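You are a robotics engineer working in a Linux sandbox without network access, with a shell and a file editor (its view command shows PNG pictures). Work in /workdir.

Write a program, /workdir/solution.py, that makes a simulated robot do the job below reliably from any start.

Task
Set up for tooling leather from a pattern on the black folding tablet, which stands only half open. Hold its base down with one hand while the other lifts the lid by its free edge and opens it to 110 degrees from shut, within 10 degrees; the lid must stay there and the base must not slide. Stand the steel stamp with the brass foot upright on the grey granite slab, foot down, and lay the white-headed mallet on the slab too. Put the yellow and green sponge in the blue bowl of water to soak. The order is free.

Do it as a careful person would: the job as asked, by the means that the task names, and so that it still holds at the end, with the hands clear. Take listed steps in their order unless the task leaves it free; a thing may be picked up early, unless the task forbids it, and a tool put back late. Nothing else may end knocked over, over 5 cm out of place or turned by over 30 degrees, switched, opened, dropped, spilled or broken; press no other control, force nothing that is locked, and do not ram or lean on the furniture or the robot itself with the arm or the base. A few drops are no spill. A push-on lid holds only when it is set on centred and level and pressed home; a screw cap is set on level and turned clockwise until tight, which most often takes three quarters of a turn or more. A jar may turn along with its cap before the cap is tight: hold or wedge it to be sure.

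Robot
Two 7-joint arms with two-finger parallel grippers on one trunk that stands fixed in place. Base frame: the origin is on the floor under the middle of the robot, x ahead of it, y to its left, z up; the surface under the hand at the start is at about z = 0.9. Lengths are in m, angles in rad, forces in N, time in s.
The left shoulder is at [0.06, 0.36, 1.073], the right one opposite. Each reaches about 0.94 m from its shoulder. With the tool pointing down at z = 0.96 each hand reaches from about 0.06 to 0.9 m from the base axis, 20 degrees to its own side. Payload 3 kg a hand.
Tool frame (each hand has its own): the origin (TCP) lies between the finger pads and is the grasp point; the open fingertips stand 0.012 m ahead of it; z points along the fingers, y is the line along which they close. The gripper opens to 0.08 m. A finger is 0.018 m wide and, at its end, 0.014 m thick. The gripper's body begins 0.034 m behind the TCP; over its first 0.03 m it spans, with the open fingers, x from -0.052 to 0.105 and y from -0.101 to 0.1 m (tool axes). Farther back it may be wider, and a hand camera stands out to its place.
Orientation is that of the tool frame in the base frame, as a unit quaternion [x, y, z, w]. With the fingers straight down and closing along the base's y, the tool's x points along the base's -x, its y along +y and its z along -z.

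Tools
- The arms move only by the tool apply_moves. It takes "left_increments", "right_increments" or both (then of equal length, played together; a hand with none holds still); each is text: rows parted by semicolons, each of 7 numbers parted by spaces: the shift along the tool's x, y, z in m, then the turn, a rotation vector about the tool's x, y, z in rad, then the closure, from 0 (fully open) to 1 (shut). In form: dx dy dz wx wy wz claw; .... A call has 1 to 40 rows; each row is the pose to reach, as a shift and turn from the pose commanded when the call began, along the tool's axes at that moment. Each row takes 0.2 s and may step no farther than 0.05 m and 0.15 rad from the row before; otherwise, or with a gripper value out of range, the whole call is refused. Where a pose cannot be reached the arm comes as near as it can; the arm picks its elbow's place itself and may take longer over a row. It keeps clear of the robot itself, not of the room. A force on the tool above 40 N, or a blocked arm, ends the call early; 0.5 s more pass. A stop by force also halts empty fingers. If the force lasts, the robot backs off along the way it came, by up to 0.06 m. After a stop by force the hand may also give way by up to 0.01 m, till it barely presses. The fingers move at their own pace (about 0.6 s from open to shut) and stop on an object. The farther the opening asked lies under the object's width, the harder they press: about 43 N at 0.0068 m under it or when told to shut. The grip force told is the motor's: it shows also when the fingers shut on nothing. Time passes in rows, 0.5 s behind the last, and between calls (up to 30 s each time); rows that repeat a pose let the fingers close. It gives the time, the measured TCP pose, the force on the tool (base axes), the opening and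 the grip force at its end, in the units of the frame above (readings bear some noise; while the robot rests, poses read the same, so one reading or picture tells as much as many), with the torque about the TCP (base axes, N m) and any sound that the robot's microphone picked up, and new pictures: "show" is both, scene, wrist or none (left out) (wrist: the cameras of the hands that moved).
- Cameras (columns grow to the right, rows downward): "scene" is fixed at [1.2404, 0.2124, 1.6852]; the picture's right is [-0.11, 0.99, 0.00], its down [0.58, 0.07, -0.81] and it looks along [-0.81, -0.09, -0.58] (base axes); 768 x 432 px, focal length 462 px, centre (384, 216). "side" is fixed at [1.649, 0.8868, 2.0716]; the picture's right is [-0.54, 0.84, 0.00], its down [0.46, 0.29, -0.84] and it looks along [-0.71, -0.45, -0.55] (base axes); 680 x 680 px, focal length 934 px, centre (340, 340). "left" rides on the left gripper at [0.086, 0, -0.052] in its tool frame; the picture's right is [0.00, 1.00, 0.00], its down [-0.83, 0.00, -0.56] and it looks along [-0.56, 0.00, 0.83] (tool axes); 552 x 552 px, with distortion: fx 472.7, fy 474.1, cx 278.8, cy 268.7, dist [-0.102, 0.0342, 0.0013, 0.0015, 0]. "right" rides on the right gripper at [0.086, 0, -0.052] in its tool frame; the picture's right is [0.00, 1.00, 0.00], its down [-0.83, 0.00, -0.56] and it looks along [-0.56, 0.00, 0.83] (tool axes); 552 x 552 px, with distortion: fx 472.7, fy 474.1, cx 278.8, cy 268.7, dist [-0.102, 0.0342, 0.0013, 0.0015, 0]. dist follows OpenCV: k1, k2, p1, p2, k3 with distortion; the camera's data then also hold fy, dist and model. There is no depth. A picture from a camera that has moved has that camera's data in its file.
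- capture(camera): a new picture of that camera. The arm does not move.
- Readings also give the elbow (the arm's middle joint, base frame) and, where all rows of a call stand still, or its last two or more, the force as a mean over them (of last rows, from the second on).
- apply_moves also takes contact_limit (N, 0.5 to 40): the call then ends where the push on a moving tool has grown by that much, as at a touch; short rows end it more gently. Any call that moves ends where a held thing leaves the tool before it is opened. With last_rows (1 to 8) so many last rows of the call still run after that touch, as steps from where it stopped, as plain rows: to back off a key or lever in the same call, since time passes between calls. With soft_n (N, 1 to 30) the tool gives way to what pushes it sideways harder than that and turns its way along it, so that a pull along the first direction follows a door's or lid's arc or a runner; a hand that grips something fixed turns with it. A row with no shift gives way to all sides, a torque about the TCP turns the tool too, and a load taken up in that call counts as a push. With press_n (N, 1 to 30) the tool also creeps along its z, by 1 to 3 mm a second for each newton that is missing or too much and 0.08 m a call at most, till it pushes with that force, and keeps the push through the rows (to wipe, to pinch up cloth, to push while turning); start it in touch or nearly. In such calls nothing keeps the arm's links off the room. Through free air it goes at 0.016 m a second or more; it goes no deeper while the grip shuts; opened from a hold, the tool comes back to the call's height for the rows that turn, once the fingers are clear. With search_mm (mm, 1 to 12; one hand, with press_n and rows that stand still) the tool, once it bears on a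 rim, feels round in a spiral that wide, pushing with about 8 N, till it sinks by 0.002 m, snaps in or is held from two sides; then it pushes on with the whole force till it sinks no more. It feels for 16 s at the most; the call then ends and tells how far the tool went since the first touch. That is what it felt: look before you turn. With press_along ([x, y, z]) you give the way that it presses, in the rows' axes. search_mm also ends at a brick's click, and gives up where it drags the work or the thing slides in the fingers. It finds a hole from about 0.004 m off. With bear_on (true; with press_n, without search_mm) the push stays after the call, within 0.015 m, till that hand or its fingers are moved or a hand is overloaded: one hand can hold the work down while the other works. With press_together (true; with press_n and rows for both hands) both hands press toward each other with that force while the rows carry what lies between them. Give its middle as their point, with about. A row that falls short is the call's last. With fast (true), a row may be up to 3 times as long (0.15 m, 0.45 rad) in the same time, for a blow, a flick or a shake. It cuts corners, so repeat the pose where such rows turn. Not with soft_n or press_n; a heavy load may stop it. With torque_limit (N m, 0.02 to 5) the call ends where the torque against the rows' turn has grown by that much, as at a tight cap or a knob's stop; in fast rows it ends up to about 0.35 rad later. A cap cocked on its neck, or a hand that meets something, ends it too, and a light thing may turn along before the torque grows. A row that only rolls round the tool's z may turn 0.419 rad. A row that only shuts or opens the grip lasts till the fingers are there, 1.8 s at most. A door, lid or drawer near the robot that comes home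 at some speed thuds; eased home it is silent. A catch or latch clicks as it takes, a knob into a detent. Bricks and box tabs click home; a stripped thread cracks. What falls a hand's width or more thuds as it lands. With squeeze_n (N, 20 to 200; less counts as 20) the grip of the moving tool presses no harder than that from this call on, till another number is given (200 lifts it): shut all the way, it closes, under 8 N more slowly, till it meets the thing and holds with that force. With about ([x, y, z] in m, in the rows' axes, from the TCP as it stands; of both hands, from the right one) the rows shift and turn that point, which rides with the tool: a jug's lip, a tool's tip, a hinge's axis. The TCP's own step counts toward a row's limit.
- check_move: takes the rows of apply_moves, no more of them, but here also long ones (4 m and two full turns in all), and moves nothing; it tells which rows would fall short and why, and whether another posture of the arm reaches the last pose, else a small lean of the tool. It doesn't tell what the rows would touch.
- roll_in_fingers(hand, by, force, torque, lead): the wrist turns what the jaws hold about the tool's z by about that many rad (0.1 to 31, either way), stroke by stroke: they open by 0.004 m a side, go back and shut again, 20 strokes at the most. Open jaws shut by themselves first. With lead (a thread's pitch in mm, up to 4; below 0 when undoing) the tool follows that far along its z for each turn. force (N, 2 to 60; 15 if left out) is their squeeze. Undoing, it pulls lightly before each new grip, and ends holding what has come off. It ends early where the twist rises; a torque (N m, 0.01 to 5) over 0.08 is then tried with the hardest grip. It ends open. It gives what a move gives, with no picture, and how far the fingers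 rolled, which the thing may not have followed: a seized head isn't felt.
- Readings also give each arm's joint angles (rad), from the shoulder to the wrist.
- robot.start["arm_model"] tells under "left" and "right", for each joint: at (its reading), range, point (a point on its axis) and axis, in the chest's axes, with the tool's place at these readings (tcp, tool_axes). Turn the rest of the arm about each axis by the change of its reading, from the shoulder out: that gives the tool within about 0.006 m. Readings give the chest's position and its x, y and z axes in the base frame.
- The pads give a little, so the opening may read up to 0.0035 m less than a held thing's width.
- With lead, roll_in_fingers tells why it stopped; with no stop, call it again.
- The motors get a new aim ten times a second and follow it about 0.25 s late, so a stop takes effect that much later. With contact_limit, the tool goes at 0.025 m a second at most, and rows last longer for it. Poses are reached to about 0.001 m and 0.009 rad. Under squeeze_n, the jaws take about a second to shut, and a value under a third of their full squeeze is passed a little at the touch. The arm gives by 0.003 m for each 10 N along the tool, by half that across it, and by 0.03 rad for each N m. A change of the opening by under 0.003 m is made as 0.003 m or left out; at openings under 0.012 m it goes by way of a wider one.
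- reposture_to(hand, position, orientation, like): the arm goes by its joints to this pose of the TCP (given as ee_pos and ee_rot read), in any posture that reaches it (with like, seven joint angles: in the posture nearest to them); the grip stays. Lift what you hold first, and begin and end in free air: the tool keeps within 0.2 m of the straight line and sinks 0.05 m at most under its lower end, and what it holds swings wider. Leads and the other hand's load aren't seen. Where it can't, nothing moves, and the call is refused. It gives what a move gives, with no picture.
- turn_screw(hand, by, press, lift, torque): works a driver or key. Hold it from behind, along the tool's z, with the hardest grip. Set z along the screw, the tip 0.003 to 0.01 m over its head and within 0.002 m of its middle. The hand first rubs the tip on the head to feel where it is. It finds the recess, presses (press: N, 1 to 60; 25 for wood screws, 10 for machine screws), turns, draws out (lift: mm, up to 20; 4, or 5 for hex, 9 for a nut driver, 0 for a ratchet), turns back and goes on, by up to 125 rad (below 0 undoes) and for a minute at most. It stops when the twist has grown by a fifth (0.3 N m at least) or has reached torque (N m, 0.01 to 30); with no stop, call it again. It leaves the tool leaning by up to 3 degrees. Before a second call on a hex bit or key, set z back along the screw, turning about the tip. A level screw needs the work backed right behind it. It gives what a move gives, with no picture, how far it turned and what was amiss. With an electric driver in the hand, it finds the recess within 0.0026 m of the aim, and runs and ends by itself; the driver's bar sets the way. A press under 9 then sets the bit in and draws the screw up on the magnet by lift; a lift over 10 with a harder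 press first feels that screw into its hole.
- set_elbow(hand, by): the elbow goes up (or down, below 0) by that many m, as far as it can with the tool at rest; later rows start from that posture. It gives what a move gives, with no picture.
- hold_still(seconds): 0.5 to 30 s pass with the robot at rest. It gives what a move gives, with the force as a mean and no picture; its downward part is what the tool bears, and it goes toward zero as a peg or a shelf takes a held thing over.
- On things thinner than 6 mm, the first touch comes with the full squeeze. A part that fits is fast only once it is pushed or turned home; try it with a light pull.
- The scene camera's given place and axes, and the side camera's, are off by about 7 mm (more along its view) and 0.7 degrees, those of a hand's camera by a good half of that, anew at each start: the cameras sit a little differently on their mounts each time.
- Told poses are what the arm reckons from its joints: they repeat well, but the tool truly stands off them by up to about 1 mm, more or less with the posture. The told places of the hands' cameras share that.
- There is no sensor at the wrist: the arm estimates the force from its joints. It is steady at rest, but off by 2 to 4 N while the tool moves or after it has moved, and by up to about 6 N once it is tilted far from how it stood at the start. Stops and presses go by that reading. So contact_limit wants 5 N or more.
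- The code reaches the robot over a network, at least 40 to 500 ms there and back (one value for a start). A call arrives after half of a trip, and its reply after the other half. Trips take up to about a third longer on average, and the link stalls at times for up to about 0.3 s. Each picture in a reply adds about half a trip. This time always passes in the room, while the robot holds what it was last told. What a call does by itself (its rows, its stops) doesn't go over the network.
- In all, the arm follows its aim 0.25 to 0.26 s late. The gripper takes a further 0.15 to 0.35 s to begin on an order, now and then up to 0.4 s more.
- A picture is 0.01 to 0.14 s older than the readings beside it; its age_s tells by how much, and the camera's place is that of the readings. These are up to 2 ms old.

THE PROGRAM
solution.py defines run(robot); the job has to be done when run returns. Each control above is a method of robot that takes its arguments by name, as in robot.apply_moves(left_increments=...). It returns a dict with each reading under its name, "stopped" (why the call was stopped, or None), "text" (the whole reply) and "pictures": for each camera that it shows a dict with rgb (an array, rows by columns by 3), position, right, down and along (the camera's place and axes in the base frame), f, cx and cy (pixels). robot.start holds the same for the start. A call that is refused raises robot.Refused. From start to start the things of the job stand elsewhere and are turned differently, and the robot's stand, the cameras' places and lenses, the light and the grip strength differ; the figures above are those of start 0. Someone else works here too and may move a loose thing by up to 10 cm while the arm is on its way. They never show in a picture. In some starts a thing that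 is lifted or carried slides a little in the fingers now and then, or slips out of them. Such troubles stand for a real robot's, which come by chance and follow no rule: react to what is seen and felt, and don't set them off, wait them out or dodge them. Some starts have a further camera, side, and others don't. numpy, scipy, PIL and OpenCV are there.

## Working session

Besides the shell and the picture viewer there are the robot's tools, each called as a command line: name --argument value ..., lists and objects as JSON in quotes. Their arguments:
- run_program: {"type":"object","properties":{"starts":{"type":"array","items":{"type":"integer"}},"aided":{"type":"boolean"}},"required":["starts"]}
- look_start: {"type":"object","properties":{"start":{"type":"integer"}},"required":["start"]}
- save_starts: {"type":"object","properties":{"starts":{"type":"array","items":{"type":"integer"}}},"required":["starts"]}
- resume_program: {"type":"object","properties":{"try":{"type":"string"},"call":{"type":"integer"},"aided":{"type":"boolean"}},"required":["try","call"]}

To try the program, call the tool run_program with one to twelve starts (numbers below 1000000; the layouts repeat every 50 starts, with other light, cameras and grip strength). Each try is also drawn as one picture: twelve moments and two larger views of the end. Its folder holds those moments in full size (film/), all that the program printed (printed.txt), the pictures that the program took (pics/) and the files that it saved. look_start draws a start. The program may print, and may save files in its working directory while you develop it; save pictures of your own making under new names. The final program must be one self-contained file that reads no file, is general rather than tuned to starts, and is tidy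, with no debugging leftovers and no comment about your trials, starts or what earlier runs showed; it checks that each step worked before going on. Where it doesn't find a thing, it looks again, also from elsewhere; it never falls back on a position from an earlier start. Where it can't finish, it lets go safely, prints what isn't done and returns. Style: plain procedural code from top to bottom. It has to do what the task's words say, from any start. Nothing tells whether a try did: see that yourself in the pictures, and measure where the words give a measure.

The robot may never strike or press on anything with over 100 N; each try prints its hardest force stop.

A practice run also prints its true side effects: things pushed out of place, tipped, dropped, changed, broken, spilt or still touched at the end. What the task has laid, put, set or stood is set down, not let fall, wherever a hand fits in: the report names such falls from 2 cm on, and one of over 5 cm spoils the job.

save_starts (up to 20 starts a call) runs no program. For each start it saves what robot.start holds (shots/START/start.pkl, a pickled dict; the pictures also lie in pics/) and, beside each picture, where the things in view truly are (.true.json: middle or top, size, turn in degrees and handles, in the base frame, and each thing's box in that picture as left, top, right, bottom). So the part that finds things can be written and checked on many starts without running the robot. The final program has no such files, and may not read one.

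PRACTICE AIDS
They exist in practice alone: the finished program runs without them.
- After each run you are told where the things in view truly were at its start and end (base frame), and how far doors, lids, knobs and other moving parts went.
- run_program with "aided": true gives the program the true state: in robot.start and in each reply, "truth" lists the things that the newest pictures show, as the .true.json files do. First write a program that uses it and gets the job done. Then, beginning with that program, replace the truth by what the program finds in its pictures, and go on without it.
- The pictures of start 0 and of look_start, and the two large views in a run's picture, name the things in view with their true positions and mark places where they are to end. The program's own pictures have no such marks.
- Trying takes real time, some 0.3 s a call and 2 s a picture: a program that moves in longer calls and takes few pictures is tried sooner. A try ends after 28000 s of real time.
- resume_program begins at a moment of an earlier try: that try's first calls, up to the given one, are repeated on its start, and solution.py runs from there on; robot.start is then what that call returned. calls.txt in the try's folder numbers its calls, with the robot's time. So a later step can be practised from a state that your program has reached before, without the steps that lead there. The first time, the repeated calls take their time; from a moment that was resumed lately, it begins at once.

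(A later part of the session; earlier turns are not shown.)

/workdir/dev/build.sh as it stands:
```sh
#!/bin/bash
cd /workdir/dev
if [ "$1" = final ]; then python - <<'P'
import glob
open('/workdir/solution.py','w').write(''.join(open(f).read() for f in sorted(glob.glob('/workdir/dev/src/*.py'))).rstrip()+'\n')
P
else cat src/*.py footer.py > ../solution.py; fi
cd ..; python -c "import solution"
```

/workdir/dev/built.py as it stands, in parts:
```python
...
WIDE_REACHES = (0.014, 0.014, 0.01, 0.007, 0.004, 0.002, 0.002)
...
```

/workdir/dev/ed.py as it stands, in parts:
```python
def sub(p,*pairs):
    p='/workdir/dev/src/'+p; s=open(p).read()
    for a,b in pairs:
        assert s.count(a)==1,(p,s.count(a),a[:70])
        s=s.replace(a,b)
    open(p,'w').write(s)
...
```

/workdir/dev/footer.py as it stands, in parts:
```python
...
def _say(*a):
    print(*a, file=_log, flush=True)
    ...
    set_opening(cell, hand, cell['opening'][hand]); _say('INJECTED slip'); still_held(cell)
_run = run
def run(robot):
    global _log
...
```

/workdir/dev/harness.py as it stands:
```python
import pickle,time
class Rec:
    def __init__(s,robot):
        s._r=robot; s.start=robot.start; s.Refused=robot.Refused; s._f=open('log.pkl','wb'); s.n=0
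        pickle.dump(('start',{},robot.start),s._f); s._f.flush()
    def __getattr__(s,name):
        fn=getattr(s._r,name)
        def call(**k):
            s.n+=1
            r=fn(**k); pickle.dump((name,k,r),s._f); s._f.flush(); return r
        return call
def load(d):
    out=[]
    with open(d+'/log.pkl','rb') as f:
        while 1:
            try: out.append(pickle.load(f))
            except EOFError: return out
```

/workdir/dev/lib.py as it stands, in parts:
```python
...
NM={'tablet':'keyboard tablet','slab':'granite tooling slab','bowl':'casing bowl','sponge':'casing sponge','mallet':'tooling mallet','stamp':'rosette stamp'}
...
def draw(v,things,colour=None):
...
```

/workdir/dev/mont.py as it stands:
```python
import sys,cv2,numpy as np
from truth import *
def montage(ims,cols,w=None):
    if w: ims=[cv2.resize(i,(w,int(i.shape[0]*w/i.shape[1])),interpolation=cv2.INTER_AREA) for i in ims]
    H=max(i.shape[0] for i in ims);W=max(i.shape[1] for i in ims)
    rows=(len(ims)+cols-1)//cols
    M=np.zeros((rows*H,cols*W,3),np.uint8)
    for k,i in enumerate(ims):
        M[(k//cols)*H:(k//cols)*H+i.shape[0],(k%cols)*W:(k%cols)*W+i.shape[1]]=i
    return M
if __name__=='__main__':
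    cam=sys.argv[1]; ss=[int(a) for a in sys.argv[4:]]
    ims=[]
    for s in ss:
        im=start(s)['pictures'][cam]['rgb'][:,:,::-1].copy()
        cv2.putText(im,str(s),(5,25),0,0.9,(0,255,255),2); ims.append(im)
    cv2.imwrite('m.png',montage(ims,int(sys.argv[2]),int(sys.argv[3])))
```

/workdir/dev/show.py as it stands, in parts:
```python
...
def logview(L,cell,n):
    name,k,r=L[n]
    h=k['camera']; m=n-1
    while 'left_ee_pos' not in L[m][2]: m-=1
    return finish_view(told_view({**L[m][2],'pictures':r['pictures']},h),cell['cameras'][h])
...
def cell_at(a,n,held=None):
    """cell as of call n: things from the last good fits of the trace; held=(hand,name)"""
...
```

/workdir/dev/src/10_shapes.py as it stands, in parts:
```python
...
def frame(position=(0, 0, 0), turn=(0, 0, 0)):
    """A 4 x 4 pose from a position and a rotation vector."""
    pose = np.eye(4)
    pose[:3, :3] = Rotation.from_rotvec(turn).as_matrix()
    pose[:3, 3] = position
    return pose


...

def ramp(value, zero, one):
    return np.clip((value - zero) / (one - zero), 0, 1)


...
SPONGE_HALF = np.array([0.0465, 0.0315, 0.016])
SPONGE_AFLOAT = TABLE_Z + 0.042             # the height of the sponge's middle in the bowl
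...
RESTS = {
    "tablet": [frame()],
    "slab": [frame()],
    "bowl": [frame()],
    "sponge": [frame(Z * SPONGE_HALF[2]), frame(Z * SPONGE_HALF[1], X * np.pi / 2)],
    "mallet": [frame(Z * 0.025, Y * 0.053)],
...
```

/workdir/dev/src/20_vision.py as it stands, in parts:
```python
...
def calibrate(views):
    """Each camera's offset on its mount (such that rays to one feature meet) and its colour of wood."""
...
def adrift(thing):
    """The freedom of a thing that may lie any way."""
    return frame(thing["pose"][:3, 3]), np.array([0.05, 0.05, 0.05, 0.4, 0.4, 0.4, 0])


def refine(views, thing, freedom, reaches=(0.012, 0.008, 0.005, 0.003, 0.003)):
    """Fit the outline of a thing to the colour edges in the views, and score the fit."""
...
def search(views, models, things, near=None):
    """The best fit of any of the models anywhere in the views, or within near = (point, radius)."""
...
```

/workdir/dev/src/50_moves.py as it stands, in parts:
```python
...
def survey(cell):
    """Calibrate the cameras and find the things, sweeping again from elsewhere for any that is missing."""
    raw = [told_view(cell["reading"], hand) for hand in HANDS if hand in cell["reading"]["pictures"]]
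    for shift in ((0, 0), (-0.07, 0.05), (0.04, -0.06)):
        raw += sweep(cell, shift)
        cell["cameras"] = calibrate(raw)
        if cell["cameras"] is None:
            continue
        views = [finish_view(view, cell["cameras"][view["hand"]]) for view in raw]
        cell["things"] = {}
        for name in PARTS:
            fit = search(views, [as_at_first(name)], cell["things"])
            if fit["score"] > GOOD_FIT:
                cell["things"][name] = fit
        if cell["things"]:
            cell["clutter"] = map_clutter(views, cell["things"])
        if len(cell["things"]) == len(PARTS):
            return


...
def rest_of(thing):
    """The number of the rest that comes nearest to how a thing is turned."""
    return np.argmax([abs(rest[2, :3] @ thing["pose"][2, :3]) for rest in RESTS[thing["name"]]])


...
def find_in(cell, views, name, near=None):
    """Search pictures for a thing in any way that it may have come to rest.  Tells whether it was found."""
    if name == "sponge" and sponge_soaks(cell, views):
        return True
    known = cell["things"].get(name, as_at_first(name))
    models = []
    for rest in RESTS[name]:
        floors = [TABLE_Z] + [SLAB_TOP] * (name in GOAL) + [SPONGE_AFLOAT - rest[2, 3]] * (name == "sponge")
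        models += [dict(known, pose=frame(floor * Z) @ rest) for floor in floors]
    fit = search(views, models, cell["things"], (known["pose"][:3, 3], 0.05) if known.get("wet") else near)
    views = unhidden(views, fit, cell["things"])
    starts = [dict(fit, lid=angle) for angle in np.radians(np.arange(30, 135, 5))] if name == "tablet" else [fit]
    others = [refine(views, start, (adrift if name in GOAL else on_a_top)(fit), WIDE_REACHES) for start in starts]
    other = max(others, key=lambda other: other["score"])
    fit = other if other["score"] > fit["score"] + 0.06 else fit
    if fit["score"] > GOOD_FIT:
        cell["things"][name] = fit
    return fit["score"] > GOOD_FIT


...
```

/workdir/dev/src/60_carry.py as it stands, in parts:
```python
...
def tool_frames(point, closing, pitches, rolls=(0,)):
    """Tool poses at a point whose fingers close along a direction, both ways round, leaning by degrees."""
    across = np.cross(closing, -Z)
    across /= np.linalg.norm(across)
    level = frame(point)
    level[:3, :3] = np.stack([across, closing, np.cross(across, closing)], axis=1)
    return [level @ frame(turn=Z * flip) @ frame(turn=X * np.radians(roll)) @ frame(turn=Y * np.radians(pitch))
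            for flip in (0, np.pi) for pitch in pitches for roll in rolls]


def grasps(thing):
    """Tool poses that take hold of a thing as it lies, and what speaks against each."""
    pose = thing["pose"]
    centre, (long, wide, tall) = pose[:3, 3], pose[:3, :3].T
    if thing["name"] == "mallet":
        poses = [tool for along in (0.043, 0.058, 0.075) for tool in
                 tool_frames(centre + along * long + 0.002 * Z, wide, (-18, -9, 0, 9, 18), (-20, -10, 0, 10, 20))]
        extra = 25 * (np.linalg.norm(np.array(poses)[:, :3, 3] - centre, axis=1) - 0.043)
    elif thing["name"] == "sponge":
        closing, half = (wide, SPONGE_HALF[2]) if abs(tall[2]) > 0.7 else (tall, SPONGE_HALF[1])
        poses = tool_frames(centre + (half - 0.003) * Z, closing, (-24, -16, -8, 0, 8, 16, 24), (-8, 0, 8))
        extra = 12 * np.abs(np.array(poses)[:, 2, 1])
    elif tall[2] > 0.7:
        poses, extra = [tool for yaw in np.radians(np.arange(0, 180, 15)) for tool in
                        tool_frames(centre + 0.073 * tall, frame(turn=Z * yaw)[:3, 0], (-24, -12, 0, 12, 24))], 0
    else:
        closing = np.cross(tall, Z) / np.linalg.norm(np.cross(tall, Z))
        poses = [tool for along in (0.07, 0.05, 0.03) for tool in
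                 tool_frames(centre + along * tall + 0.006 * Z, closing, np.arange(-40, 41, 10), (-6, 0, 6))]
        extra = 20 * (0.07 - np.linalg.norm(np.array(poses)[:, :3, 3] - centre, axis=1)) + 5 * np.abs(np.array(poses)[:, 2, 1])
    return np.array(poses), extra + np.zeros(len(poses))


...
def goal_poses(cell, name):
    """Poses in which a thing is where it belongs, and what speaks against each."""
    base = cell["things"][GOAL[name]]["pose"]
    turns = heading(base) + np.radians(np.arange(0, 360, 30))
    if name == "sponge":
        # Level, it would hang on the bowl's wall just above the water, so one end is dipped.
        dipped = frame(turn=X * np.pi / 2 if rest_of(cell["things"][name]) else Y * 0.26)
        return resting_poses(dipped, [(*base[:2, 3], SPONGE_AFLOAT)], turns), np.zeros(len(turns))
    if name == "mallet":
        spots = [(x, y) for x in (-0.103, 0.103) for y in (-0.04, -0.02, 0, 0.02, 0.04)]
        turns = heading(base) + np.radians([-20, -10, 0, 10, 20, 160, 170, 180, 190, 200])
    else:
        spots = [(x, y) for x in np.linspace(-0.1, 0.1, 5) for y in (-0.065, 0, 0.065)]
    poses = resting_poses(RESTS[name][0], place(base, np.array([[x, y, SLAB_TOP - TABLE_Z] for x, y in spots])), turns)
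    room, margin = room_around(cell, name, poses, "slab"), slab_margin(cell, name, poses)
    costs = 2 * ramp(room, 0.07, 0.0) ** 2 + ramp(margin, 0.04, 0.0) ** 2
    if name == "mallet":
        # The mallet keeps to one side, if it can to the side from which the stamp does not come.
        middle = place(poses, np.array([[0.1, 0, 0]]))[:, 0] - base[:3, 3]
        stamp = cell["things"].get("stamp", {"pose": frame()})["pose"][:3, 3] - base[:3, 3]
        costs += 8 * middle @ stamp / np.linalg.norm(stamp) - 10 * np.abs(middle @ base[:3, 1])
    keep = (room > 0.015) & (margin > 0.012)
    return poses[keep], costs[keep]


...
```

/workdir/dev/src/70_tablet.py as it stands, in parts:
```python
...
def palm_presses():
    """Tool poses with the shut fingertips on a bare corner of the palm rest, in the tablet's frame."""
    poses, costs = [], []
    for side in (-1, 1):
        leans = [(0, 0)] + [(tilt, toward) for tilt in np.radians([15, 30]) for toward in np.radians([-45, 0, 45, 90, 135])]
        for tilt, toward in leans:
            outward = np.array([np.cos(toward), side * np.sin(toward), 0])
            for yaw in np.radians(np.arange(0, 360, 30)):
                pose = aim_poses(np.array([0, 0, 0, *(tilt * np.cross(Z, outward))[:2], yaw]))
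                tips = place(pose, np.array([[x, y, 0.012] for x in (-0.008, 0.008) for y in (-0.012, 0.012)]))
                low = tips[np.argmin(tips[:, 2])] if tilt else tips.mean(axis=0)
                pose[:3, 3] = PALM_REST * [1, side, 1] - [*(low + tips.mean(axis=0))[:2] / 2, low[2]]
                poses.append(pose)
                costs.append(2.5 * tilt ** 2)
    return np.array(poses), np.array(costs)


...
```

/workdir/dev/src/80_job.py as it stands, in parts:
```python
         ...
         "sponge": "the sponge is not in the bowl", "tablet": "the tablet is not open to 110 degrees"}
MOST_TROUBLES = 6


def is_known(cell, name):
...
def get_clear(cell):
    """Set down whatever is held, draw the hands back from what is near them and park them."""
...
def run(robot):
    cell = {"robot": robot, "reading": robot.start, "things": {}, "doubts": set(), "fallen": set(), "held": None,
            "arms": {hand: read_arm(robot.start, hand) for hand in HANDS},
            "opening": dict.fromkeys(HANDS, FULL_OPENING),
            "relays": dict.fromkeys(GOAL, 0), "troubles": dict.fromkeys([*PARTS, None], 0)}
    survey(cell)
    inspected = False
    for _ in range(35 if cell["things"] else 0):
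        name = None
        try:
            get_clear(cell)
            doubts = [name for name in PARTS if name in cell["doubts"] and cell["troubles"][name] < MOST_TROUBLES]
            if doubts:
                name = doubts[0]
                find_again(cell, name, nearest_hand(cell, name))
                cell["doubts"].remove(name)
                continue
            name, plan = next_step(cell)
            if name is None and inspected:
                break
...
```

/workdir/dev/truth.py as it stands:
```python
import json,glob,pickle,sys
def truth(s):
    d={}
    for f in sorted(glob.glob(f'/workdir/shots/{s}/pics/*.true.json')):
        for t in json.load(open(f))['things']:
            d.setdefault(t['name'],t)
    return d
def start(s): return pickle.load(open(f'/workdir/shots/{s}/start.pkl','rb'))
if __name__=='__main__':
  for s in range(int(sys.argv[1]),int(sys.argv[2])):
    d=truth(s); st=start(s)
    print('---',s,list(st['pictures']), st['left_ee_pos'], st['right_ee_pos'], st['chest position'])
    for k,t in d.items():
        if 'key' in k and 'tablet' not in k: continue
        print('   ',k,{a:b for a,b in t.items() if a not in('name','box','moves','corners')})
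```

```bash
cd /workdir/dev; cat show.py | head -70; ls /workdir; ls /workdir/runs 2>/dev/null | tail -5; cat lib.py | head -50; cat ed.py; ls
```

```text
# show.py RUNDIR call [call...] : overlay the fits of the trace on the pictures taken at these calls (rgb + colour class)
from lib import *
import re,ast
def logview(L,cell,n):
    name,k,r=L[n]
    h=k['camera']; m=n-1
    while 'left_ee_pos' not in L[m][2]: m-=1
    return finish_view(told_view({**L[m][2],'pictures':r['pictures']},h),cell['cameras'][h])
def fits(d):
    out={}
    for l in open(d+'/trace.txt'):
        m=re.search(r'<(?:refine|search) #(\d+) <(\w+) ([-\d.]+) P(\[.*?\])(\[.*?\])(?: L([\d.]+))?>',l)
        if m:
            t={'name':m[2],'score':float(m[3]),'pose':frame(ast.literal_eval(m[4]),np.radians(ast.literal_eval(m[5])))}
            if m[6]: t['lid']=np.radians(float(m[6]))
            out.setdefault(int(m[1]),[]).append(t)
    return out
def rundir(a):
    r,s=a.split(':'); return '/workdir/runs/%03d_start%s'%(int(r),s)
if __name__=='__main__':
    ims=[]; args=sys.argv[1:]; col=False
    for a in args:
        if a=='-c': col=True; continue
        if ':' in a:
            d=rundir(a); L=load(d); cell=pickle.load(open(d+'/cell.pkl','rb')); F=fits(d); continue
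        n=int(a)
        while L[n][0]!='capture': n+=1
        v=logview(L,cell,n); T=F.get(n) or next((F[m] for m in range(n,n+9) if m in F),[])
        im=draw(v,T); cv2.putText(im,'%s %s'%(a,' '.join('%.2f'%t['score'] for t in T)),(5,20),0,0.6,(0,255,255),2); ims.append(im)
        if col and T:
            cs=list(dict.fromkeys(p['colour'] for _,p in solids(T[0]) if p['colour']))
            c=np.zeros_like(im)
            for i,x in enumerate(cs): c[...,[0,1][i%2]]=match(x,v['tones'])*255
            if len(cs)==1: c[...,1]=c[...,0]
            for t in T:
                for k,_,s,p,nn in outline(v,t):
                    for q in p: cv2.circle(c,tuple(np.round(q*8).astype(int)),10,(0,0,255),-1,cv2.LINE_AA,3)
            ims.append(c)
    cv2.imwrite('/workdir/dev/m.png',montage(ims,4 if len(ims)>6 or len(ims)==4 else 3,w=400 if len(ims)>6 or len(ims)==4 else 500))
def cell_at(a,n,held=None):
    """cell as of call n: things from the last good fits of the trace; held=(hand,name)"""
    d=rundir(a); L=load(d); cell=pickle.load(open(d+'/cell.pkl','rb')); T={}
    for m,fs in sorted(fits(d).items()):
        if m<=n:
            for t in fs:
                if t['score']>0.45: T[t['name']]=t
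    while 'left_ee_pos' not in L[n][2]: n-=1
    cell.update(things=T,reading=L[n][2],doubts=set(),fallen=set(),held=None,relays=dict.fromkeys(GOAL,0),troubles=dict.fromkeys([*PARTS,None],0),opening={h:L[n][2][h+'_gripper_width'] for h in HANDS})
    if held:
        h,nm=held; seat=np.linalg.inv(tool_pose(cell['reading'],h))@T[nm]['pose']
        cell['held']={'hand':h,'name':nm,'seat':seat,'seen':seat,'score':0.5}
    return cell,L
dev
pics
runs
shots
solution.py
start0
016_start29
016_start30
016_start31
016_start32
016_start34
import glob,sys
_src=''.join(open(f).read() for f in sorted(glob.glob('/workdir/dev/src/*.py')))
open('/workdir/dev/built.py','w').write(_src)
from built import *
from harness import load
from truth import truth,start
from mont import montage
import time,pickle,os
np.set_printoptions(precision=4,suppress=True,linewidth=170)
NM={'tablet':'keyboard tablet','slab':'granite tooling slab','bowl':'casing bowl','sponge':'casing sponge','mallet':'tooling mallet','stamp':'rosette stamp'}
SS=(0,2,3,4,10,15,17,24,27,28,33,43)
def true_thing(name,d):
    t=d[NM[name]]; c=np.array(t.get('centre') or t['top'])*[1,1,0]+[0,0,0.9]
    if name=='sponge':
        k=np.array(t['corners']); e=k[1]-k[0]; 
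        if np.linalg.norm(e[:2])<0.075: e=k[2]-k[1]
        yaw=np.arctan2(e[1],e[0])
    else: yaw=np.radians(t['yaw'])
    if name=='tablet':
        l=d['tablet lid']; return {'name':name,'pose':frame(c,Z*(yaw+np.pi/2)),'lid':np.radians(l['now'])}
    if name=='mallet': c=c+0.1073*np.array([np.cos(yaw),np.sin(yaw),0]); yaw+=np.pi
    return {'name':name,'pose':frame(c,Z*yaw)@RESTS[name][0]}
def err(th,tr):
    per={'slab':180,'sponge':180,'bowl':1e-6,'stamp':1e-6}.get(th['name'],360)
    d=(th['pose'][:3,3]-tr['pose'][:3,3])*1000; a=(np.degrees(heading(th['pose'])-heading(tr['pose']))+per/2)%per-per/2
    return '%s %.2f(%+.1f %+.1f'%(th['name'][:3],th['score'],d[0],d[1])+(' %+.1f'%a if per>1 else '')+(' L%.1f'%np.degrees(th['lid']) if 'lid' in th else '')+')'
def survey_views(d,n=7):
    L=load(d)[:n]; V=[told_view(r,h) for _,_,r in L for h in HANDS if h in r.get('pictures',{})]
    f=d+'/cams.pkl'
    if not os.path.exists(f): pickle.dump(calibrate(V),open(f,'wb'))
    cams=pickle.load(open(f,'rb'))
    return [finish_view(v,cams[v['hand']]) for v in V],cams
def draw(v,things,colour=None):
    im=v['rgb'][:,:,::-1].copy() if colour is None else cv2.cvtColor((match(colour,v['tones'])*255).astype(np.uint8),cv2.COLOR_GRAY2BGR)
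    im[cv2.morphologyEx(v['valid'],cv2.MORPH_GRADIENT,np.ones((2,2)))>0]=(255,0,255)
    for t in things:
        if 'pose' in t:
            for k,_,s,p,n in outline(v,t):
                for q in p: cv2.circle(im,tuple(np.round(q*8).astype(int)),8,(0,255,0) if colour is None else (0,0,255),-1,cv2.LINE_AA,3)
    return im
def sub(p,*pairs):
    p='/workdir/dev/src/'+p; s=open(p).read()
    for a,b in pairs:
        assert s.count(a)==1,(p,s.count(a),a[:70])
        s=s.replace(a,b)
    open(p,'w').write(s)
def between(p,a,b,new):
    p='/workdir/dev/src/'+p; s=open(p).read()
    i=s.index(a); j=s.index(b,i) if b else len(s)
    open(p,'w').write(s[:i]+new+s[j:])
M_0.pkl
M_10.pkl
M_15.pkl
M_17.pkl
M_2.pkl
M_24.pkl
M_27.pkl
M_28.pkl
M_3.pkl
M_33.pkl
M_4.pkl
M_43.pkl
__pycache__
build.sh
built.py
cal0.py
cal1.py
cal_0.npy
cal_10.npy
cal_15.npy
cal_17.npy
cal_2.npy
cal_24.npy
cal_27.npy
cal_28.npy
cal_3.npy
cal_33.npy
cal_4.npy
cal_43.npy
calls.py
close.pkl
close.py
col.py
col2.py
ed.py
ev.sh
footer.py
geo.py
geo2.py
harness.py
inject.json
jumps.py
kin0.py
lib.py
lidset.pkl
lidset.py
m.png
m2.png
mont.py
o1.txt
o2.txt
probe.py
res.py
scene_0.pkl
scene_10.pkl
scene_15.pkl
scene_17.pkl
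scene_2.pkl
scene_24.pkl
scene_27.pkl
scene_28.pkl
scene_3.pkl
scene_33.pkl
scene_4.pkl
scene_43.pkl
show.py
sp.py
src
sv.py
t1.py
t2.py
t3.py
t4.py
t5.py
t6.py
t7.py
t8.py
table.py
tr.sh
truth.py
z1.py
z2.py
z3.py
z4.py
```

```bash
cd /workdir/dev; cat sp.py z4.py | head -60; grep -n "INJECTED" -A14 ../runs/016_start32/trace.txt | cut -c1-200; cat calls.py; ls ../runs/016_start32 ../runs/016_start32/film | head -40
```

```text
# sponge in bowl: truth at the end of runs + last close picture
from show import *
ims=[]
for a in sys.argv[1:]:
    d=rundir(a); L=load(d); last=None; first=None
    bowl=None
    for n,(nm,k,r) in enumerate(L):
        T={t['name']:t for t in r.get('truth') or []}
        if NM['bowl'] in T: bowl=T[NM['bowl']]
        if NM['sponge'] in T and bowl is not None:
            s=T[NM['sponge']]; c=np.array(s.get('centre')); b=np.array(bowl.get('centre') or bowl['top'])
            if np.linalg.norm(c[:2]-b[:2])<0.03 and c[2]<0.955:
                if nm=='capture' and first is None: first=(n,s,b)
                last=(n,s,b)
    if first:
        for n,s,b in (first,last): print(a,n,(np.array(s['centre'])-b*[1,1,0]).round(4),{k:v for k,v in s.items() if k not in('centre','name','corners','box','size','handles','top')})
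        n=first[0]; im=L[n][2]['pictures'][L[n][1]['camera']]['rgb'][:,:,::-1].copy(); cv2.putText(im,a,(5,20),0,0.7,(0,255,255),2); ims.append(im)
cv2.imwrite('m.png',montage(ims,4,w=380))
from show import *
def tones(v,cam,pts):
    t=v['tones']-cam['wood']; w=wood_tones(v)
    if len(w)>2000: t[...,2]=v['tones'][...,2]-np.median(w[:,2])
    return np.array([t[y-2:y+3,x-2:x+3].mean((0,1)) for x,y in pts]).round(2).tolist()
k=552/400
for a,n,P in (('7:2',34,{'wood':[(50,100),(350,100),(150,170)],'head':[(140,210),(140,216),(140,225),(140,240),(140,270),(290,230),(300,240)],'handle':[(190,100),(215,100),(230,100)],'board':[(170,330)]}),
              ('7:0',168,{'wet':[(200,200),(200,280),(130,150),(200,115)],'bowl':[(50,200),(200,70),(350,200)],'water':[(100,190),(200,88)],'wood':[(30,30)]}),
              ('7:0',172,{'wet':[(200,175)],'slab':[(50,220),(70,170)],'coaster':[(270,240),(350,260)],'handle':[(30,180),(60,183)]})):
    d=rundir(a); L=load(d); cell=pickle.load(open(d+'/cell.pkl','rb')); v=logview(L,cell,n)
    for nm,p in P.items(): print(a,n,nm,tones(v,cell['cameras'][v['hand']],(np.array(p)*k).astype(int)))
for s in (0,3,17):
    d=rundir('7:%d'%s); L=load(d); cell=pickle.load(open(d+'/cell.pkl','rb'))
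    b=cell['things']['bowl']['pose'][:3,3]
    for n in range(len(L)):
        if L[n][0]=='capture':
            v=logview(L,cell,n); p=project(v,b+Z*0.055)
            if (p>10).all() and (p<400).all(): print(s,n,tones(v,cell['cameras'][v['hand']],[p.astype(int)])[0],end=' ')
    print()
136:INJECTED slip
137-  !carry RuntimeError('the sponge slipped from the fingers')
138-!transfer RuntimeError('the sponge slipped from the fingers')
139->get_clear #148 t=287.3 
140-  >travel #148 t=287.3  right [0.38, -0.52, 1.3, 0.0, 0.0, -0.0]
141-    <follow #150 None r [0.3812, -0.5193, 1.3009] F[0.5, 0.9, 0.1] w0.0374 g0.0 
142->find_again #151 t=298.1  sponge left
143-  >travel #151 t=298.1  left [0.356, 0.33, 1.25, 0.0, 0.0, -0.101]
144-    <follow #152 None l [0.3562, 0.3292, 1.25] F[-0.7, 0.7, 1.5] w0.0796 g0.0 
145-  >travel #154 t=302.5  left [0.405, 0.221, 1.25, 0.0, 0.0, 0.946]
146-    <follow #155 None l [0.405, 0.2211, 1.2499] F[-1.6, 1.3, -0.5] w0.0796 g0.0 
147-  >travel #157 t=307.0  left [0.426, 0.427, 1.25, 0.0, 0.0, -1.148]
148-    <follow #159 None l [0.4258, 0.4272, 1.2506] F[-0.8, -0.3, 1.6] w0.0796 g0.0 
149-  <sponge_soaks #161 True  
150->get_clear #161 t=314.1 
# calls.py RUN:START from to : raw calls, compact
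from show import *
L=load(rundir(sys.argv[1]))
for n in range(int(sys.argv[2]),min(int(sys.argv[3])+1,len(L))):
    nm,k,r=L[n]
    if nm=='capture': print(n,'cap',k['camera'],[(t['name'][:14],t.get('centre'),t.get('tilt')) for t in r.get('truth',[]) if t['name'] in [NM[x] for x in sys.argv[4:]]]); continue
    hs=[h for h in HANDS if h+'_increments' in k or k.get('hand')==h]
    print(n,nm[:5],r['time'],{a:(b.count(';')+1 if 'incr' in a else b) for a,b in k.items() if a not in('position','orientation','like')},*['%s F%s w%s g%s q%s'%(r[h+'_ee_pos'],r[h+'_wrist_force'],r[h+'_gripper_width'],r[h+'_grip_force'],np.round(r[h+'_joint angles'],2).tolist()) for h in hs],(r['stopped'] or '')[:70])
../runs/016_start32:
calls.txt
cell.pkl
film
film.png
log.pkl
pics
printed.txt
solution.py
trace.txt

../runs/016_start32/film:
00_0s.png
01_17s.png
02_60s.png
03_86s.png
04_106s.png
05_136s.png
06_162s.png
07_213s.png
08_252s.png
09_297s.png
10_372s.png
11_420s.png
```

```bash
cd /workdir/dev; cat > z5.py <<'E'
from show import *
a='16:32'
cell,L=cell_at(a,150)
ns=[n for n in range(151,162) if L[n][0]=='capture']
views=[logview(L,cell,n) for n in ns]
for t in L[ns[-1]][2]['truth']:
    if t['name'] in (NM['sponge'],NM['bowl']): print(t)
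sp=dict(cell['things']['sponge'],wet=True)
b=cell['things']['bowl']['pose'][:3,3]
out=[]
for rest in RESTS['sponge']:
    f=search(views,[dict(sp,pose=frame((SPONGE_AFLOAT-rest[2,3])*Z)@rest)],cell['things'],(b,0.05))
    print('rest',f['score'],f['pose'][:3,3],Rotation.from_matrix(f['pose'][:3,:3]).as_euler('xyz',degrees=True))
    for roll in (-0.6,0,0.6):
        s=dict(f,pose=f['pose']@frame(turn=X*roll))
        g=refine(views,s,adrift(s),WIDE_REACHES)
        print('   ',roll,round(g['score'],3),g['pose'][:3,3],Rotation.from_matrix(g['pose'][:3,:3]).as_euler('xyz',degrees=True)); out.append(g)
g=max(out,key=lambda g:g['score'])
cv2.imwrite('m.png',montage([draw(v,[g]) for v in views],3,w=500))
E
python z5.py | cut -c1-600
```

```text
{'name': 'casing sponge', 'centre': [0.474, 0.331, 0.939], 'corners': [[0.526, 0.316, 0.93], [0.506, 0.375, 0.948], [0.421, 0.347, 0.948], [0.441, 0.287, 0.93]], 'top_z': 0.97}
{'name': 'casing bowl', 'centre': [0.475, 0.327, 0.929], 'size': [0.132, 0.129, 0.057], 'yaw': 124.0, 'tilt': 0, 'foot_top_z': [0.9, 0.957]}
rest 0.7152531544367472 [0.4743 0.3295 0.942 ] [ 0.      0.     18.2209]
    -0.6 0.762 [0.474  0.3311 0.9402] [-16.6153  -4.7174  17.3881]
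    0 0.685 [0.4749 0.3323 0.936 ] [-5.1233 -5.6334 16.4408]
    0.6 0.972 [0.4736 0.3319 0.9377] [39.4457 -0.6418 18.828 ]
rest 0.5338220049937566 [0.4703 0.3389 0.942 ] [90.      0.     18.7549]
    -0.6 0.972 [0.4736 0.3319 0.9377] [39.4954 -0.6576 18.8336]
    0 0.591 [0.4721 0.3366 0.9402] [84.5322 -3.8412 19.9596]
    0.6 0.759 [0.474  0.3315 0.9392] [161.6798  -4.5228  18.041 ]
```

View /workdir/dev/m.png

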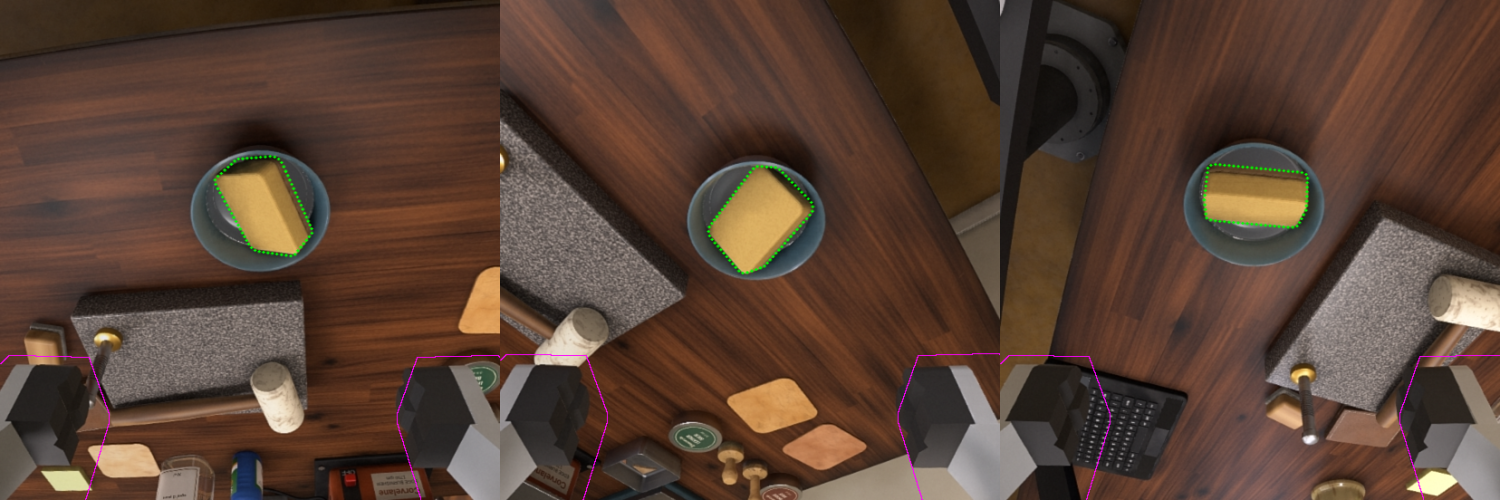

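```bash
cd /workdir/dev; cat > /tmp/e.py <<'E'
import sys; sys.path.insert(0,'/workdir/dev')
from ed import *
sub('50_moves.py',('''    starts = [dict(fit, lid=angle) for angle in np.radians(np.arange(30, 135, 5))] if name == "tablet" else [fit]
''','''    starts = [fit]
    if name == "tablet":
        starts = [dict(fit, lid=angle) for angle in np.radians(np.arange(30, 135, 5))]
    elif name == "sponge":
        starts += [dict(fit, pose=fit["pose"] @ frame(turn=X * roll)) for roll in (-0.7, 0.7)]
'''))
sub('60_carry.py',('''        closing, half = (wide, SPONGE_HALF[2]) if abs(tall[2]) > 0.7 else (tall, SPONGE_HALF[1])
        poses = tool_frames(centre + (half - 0.003) * Z, closing, (-24, -16, -8, 0, 8, 16, 24), (-8, 0, 8))
''','''        half = SPONGE_HALF[2] if abs(tall[2]) > 0.4 else SPONGE_HALF[1]
        poses = tool_frames(centre + (half - 0.003) * Z, level_across(long), np.arange(-24, 25, 8), (-8, 0, 8))
'''),
('''        closing = np.cross(tall, Z) / np.linalg.norm(np.cross(tall, Z))
        poses = [tool for along in (0.07, 0.05, 0.03) for tool in
                 tool_frames(centre + along * tall + 0.006 * Z, closing, np.arange(-40, 41, 10), (-6, 0, 6))]
''','''        poses = [tool for along in (0.07, 0.05, 0.03) for tool in
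                 tool_frames(centre + along * tall + 0.006 * Z, level_across(tall), np.arange(-40, 41, 10), (-6, 0, 6))]
'''),
('''    across = np.cross(closing, -Z)
    across /= np.linalg.norm(across)
    level = frame(point)
''','''    level, across = frame(point), level_across(closing)
'''),
('''        dipped = frame(turn=X * np.pi / 2 if rest_of(cell["things"][name]) else Y * 0.26)
''','''        roll = np.arctan2(*cell["things"][name]["pose"][2, 1:3])
        dipped = frame(turn=Y * 0.26 * abs(np.cos(roll))) @ frame(turn=X * roll)
'''))
sub('10_shapes.py',('''def ramp(value''','''def level_across(direction):
    """The level unit vector to the left of a direction."""
    across = np.cross(Z, direction)
    return across / np.linalg.norm(across)


def ramp(value'''))
E
python /tmp/e.py; python - <<'E'
import numpy as np
Z=np.array([0,0,1.]);c=np.array([0,1.,0]);print(np.cross(c,-Z),np.cross(Z,c))
E
sed -n 1,40p t5.py; cat t1.py | head -30
```

```text
[-1.  0.  0.] [-1.  0.  0.]
# offline planning on all layouts (truth things + shifted clutter of start 0)
from lib import *
import built
T0,C0=pickle.load(open('scene_%d.pkl'%4,'rb')); slab0=true_thing('slab',truth(4))['pose'][:3,3]
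def mk(s):
    d=truth(s); st=dict(start(s)); T={n:true_thing(n,d) for n in PARTS}
    sh=np.round((T['slab']['pose'][:3,3]-slab0)[:2]/CLUTTER_CELL).astype(int)
    C={k:ndimage.shift(v.astype(np.float32),[*sh,0][:v.ndim],order=0,mode='nearest').astype(v.dtype) for k,v in C0.items()}
    cell={"reading":st,"things":T,"clutter":C,"held":None,"doubts":set(),"fallen":set(),"arms":{h:read_arm(st,h) for h in HANDS},"opening":dict.fromkeys(HANDS,0.08),"relays":dict.fromkeys(GOAL,0),"troubles":dict.fromkeys(PARTS,0)}
    for h in HANDS:
        g=aim_poses(posture(h,0.38,0.52,1.3)); q=track(cell['arms'][h],np.array([PARKED_JOINTS]),np.array([[g,g,g]]))[0][0,-1]
        st[h+'_joint angles']=q.tolist(); st[h+'_ee_pos']=g[:3,3].tolist(); st[h+'_ee_rot']=[0,1,0,0]
    return cell
if __name__=='__main__':
  for s in range(int(sys.argv[1]),int(sys.argv[2])):
    try: cell=mk(s)
    except KeyError as e: print(s,'missing',e); continue
    out=[]
    for n in GOAL:
        t=time.time(); c,h,g,r=choose_transfer(cell,n); out.append('%s %.1f%s%s(%d)'%(n[:2],c,h[0],'R' if r else '',time.time()-t))
    for n in GOAL: cell['things'].pop(n)
    P=plan_opening(cell) if len(sys.argv)>3 else (0,)
    print(s,*out,'ta %.1f'%P[0],P[1][0] if len(P)>1 else '',end=' | ',flush=True)
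from lib import *
for s in SS:
    V,cams=survey_views('../runs/005_start%d'%s); t=time.time(); d=truth(s)
    T={n:search(V,[as_at_first(n)],{}) for n in PARTS}
    print(s,*[err(T[n],true_thing(n,d)) for n in T],round(time.time()-t))
    if s==28: cv2.imwrite('m.png',montage([draw(V[k],T.values()) for k in (3,4,5,7,8,11)],3))
```

```bash
cd /workdir/dev; cat > /tmp/e.py <<'E'
import sys; sys.path.insert(0,'/workdir/dev')
from ed import *
sub('70_tablet.py',('costs.append(2.5 * tilt ** 2)','costs.append(6 * tilt ** 2)'))
sub('50_moves.py',('cell["cameras"] = calibrate(raw)\n','cell["cameras"] = calibrate(raw) or cell["cameras"]\n'))
sub('80_job.py',('''"reading": robot.start, "things": {}, "doubts": set(), "fallen": set(), "held": None,
            "arms"''','''"reading": robot.start, "cameras": None, "things": {}, "held": None,
            "doubts": set(), "fallen": set(), "arms"'''),
('''    for _ in range(35 if cell["things"] else 0):
        name = None
        try:
            get_clear(cell)
''','''    for turn in range(MOST_TURNS + 3 if cell["things"] else 0):
        name = None
        try:
            get_clear(cell)
            if turn >= MOST_TURNS:
                break
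'''),('MOST_TROUBLES = 6\n','MOST_TROUBLES = 6\nMOST_TURNS = 35\n'))
E
python /tmp/e.py; cat jumps.py; (timeout 500 python t5.py 35 43 x > o1.txt 2>&1 &) ; (timeout 500 python t5.py 43 50 x > o2.txt 2>&1 &); timeout 400 python t1.py | cut -c1-220; nproc; cat o1.txt o2.txt
```

```text
from show import *
for a in sys.argv[1:]:
    d=rundir(a); L=load(d); last={}; out=[]
    for n,(nm,k,r) in enumerate(L):
        if 'left_ee_pos' in r: hands=np.array([r['left_ee_pos'],r['right_ee_pos']])
        for t in r.get('truth',[]):
            if t['name'] not in NM.values(): continue
            c=np.array(t.get('centre') or t['top'])
            if t['name'] in last and np.linalg.norm((c-last[t['name']][1])[:2])>0.008:
                m,c0,dist0=last[t['name']]; 
                if dist0>0.085 or t['name'] not in (NM['mallet'],NM['stamp'],NM['sponge']): out.append('%s #%d-%d d=%s hand %.2f/%.2f'%(t['name'],m,n,(c-c0).round(3),dist0,np.linalg.norm(hands-c,axis=1).min()))
            last[t['name']]=(n,c,np.linalg.norm(hands-c,axis=1).min())
    print(a,out[:3])
0 tab 0.97(-0.6 +2.1 -0.0 L59.5) sla 0.98(-1.4 -0.6 +0.0) bow 0.99(-0.1 +0.2) spo 1.01(+0.8 +3.1 -0.1) mal 0.93(+0.1 +2.4 -0.2) sta 0.93(-1.0 +1.3) 9
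2 tab 0.96(-1.6 +0.8 +0.1 L59.9) sla 1.00(-2.5 +0.8 +0.1) bow 0.99(-0.9 +0.5) spo 0.95(-0.8 +0.2 +0.0) mal 0.99(-0.3 +0.2 +0.5) sta 0.98(-1.7 +0.8) 7
3 tab 0.91(-0.0 +0.3 -0.3 L59.6) sla 0.99(-1.4 -0.0 +0.2) bow 1.00(-2.4 +0.5) spo 1.00(+0.1 +0.7 -0.1) mal 0.92(-0.7 +0.6 -0.4) sta 1.03(-0.4 -0.4) 7
4 tab 0.89(-1.5 -0.5 +0.1 L59.5) sla 1.04(-4.7 +0.6 -0.0) bow 0.98(-0.8 +0.8) spo 0.91(-0.5 -0.3 -0.0) mal 0.98(+0.7 +0.2 +0.0) sta 0.89(-1.9 +0.9) 5
10 tab 0.92(-0.3 +0.2 +0.4 L59.2) sla 0.98(-1.3 -1.4 +0.1) bow 0.95(+0.7 -1.6) spo 1.00(+0.2 -0.3 +0.5) mal 0.95(+1.9 -0.7 -0.0) sta 0.99(-1.0 -0.8) 9
15 tab 0.95(-0.3 +0.6 -0.1 L59.7) sla 0.99(-2.7 -0.2 +0.2) bow 0.93(-0.7 +1.6) spo 1.00(+0.6 +0.8 +0.2) mal 0.93(+1.7 +1.2 +0.2) sta 0.90(+0.5 +0.2) 8
17 tab 0.94(-0.3 -0.3 -0.2 L60.2) sla 1.00(-1.4 +0.1 +0.1) bow 0.99(-0.1 +0.4) spo 1.00(-0.2 +0.2 -0.4) mal 0.99(+2.5 -0.0 +0.4) sta 0.97(+0.2 +0.1) 7
24 tab 0.92(-0.6 -1.3 -0.0 L59.9) sla 0.99(+1.1 -1.3 +0.0) bow 1.00(+1.3 +0.9) spo 0.93(+0.7 -1.3 -0.0) mal 0.97(+2.7 -1.4 +0.0) sta 0.97(+0.8 -0.2) 9
27 tab 0.96(-0.5 +2.0 -0.1 L59.7) sla 0.97(-1.8 -0.8 +0.1) bow 0.99(-0.1 -0.8) spo 0.98(-0.9 +1.6 -0.1) mal 0.98(+0.2 +1.9 +0.2) sta 0.93(-1.2 +0.3) 7
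28 tab 0.89(-1.1 +0.4 +0.3 L59.7) sla 1.00(-2.3 +0.3 +0.1) bow 0.90(-2.1 +0.9) spo 0.90(-1.0 +0.5 -0.6) mal 0.95(+1.6 -0.6 -0.1) sta 0.80(-1.5 +0.7) 6
33 tab 0.98(+0.3 +0.9 -0.2 L59.4) sla 0.98(-0.3 -0.8 +0.2) bow 0.99(+0.3 +0.7) spo 1.00(+0.0 +0.2 -0.2) mal 0.99(+1.6 +0.3 -0.2) sta 0.98(+0.3 -0.1) 8
43 tab 0.84(+0.4 +0.4 -0.1 L59.4) sla 0.97(+0.3 +0.4 +0.1) bow 1.00(+1.4 +0.0) spo 1.00(+1.3 +0.4 -0.3) mal 0.99(+1.7 +0.7 +0.3) sta 0.98(+1.0 +0.5) 5
2
35 ma 1.7l(5) st 1.1l(6) sp 4.4rR(10) ta 2.6 r | 36 ma 0.2l(4) st 1.1l(2) sp 4.4rR(5) ta 2.4 r | 37 ma -0.0l(6) st 1.0r(5) sp 1.9r(8) ta 2.3 l | 38 ma 0.2l(4) st 1.3l(4) sp 4.9rR(11) ta 2.5 r | 43 ma 0.0l(2) st 1.4r(3) sp 5.0rR(10) ta 2.3 l | 44 ma 2.1r(3) st 1.1l(6) sp 8.0rR(12) ta 2.5 r | 45 ma 1.5r(3) st 1.3l(3) sp 2.0r(8) ta 1.1 r | 46 ma 1.3r(3) st 1.0r(4) sp 4.2rR(4) ta 1.7 r | 
```

```bash
cd /workdir/dev; python - <<'E'
s=open('footer.py').read()
s=s.replace('''_run = run
''','''_pick, _open_lid = pick, open_lid
_next_step = next_step
def next_step(cell):
    # practice only: believe a thing to be elsewhere, as if someone had moved it
    global _inj
    if _inj and _inj[0] == 'shift':
        for nm, dx, dy, turn in _inj[1:]:
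            p = cell['things'][nm]['pose']; q = frame(p[:3, 3] + [dx, dy, 0], Z * turn) @ frame(-p[:3, 3]) @ p
            cell['things'][nm] = dict(cell['things'][nm], pose=q)
        _inj = None; _say('INJECTED shift')
    return _next_step(cell)
_run = run
''')
open('footer.py','w').write(s)
E
echo '{}' > inject.json; sleep 60; cat o1.txt o2.txt; pkill -f t5.py; ./build.sh
```

```text
35 ma 1.7l(5) st 1.1l(6) sp 4.4rR(10) ta 2.6 r | 36 ma 0.2l(4) st 1.1l(2) sp 4.4rR(5) ta 2.4 r | 37 ma -0.0l(6) st 1.0r(5) sp 1.9r(8) ta 2.3 l | 38 ma 0.2l(4) st 1.3l(4) sp 4.9rR(11) ta 2.5 r | 39 ma 2.3rR(6) st 1.0l(3) sp 4.2rR(5) ta 1.2 r | 40 ma 0.4l(1) st 1.0l(2) sp 4.5l(1) ta 2.4 l | 41 ma 1.5r(1) st 1.1l(2) sp 2.7r(1) ta 1.1 r | 42 ma 0.6r(1) st 1.0r(3) sp 4.7rR(8) ta 2.6 r | 43 ma 0.0l(2) st 1.4r(3) sp 5.0rR(10) ta 2.3 l | 44 ma 2.1r(3) st 1.1l(6) sp 8.0rR(12) ta 2.5 r | 45 ma 1.5r(3) st 1.3l(3) sp 2.0r(8) ta 1.1 r | 46 ma 1.3r(3) st 1.0r(4) sp 4.2rR(4) ta 1.7 r | 47 ma 0.4l(6) st 1.0r(4) sp 4.2rR(8) ta 2.4 l | 48 ma 0.1l(4) st 1.2l(2) sp 4.7rR(5) ta 2.8 r | 49 ma 0.0l(1) st 1.3l(2) sp 3.2l(5) ta 2.7 r | 
```

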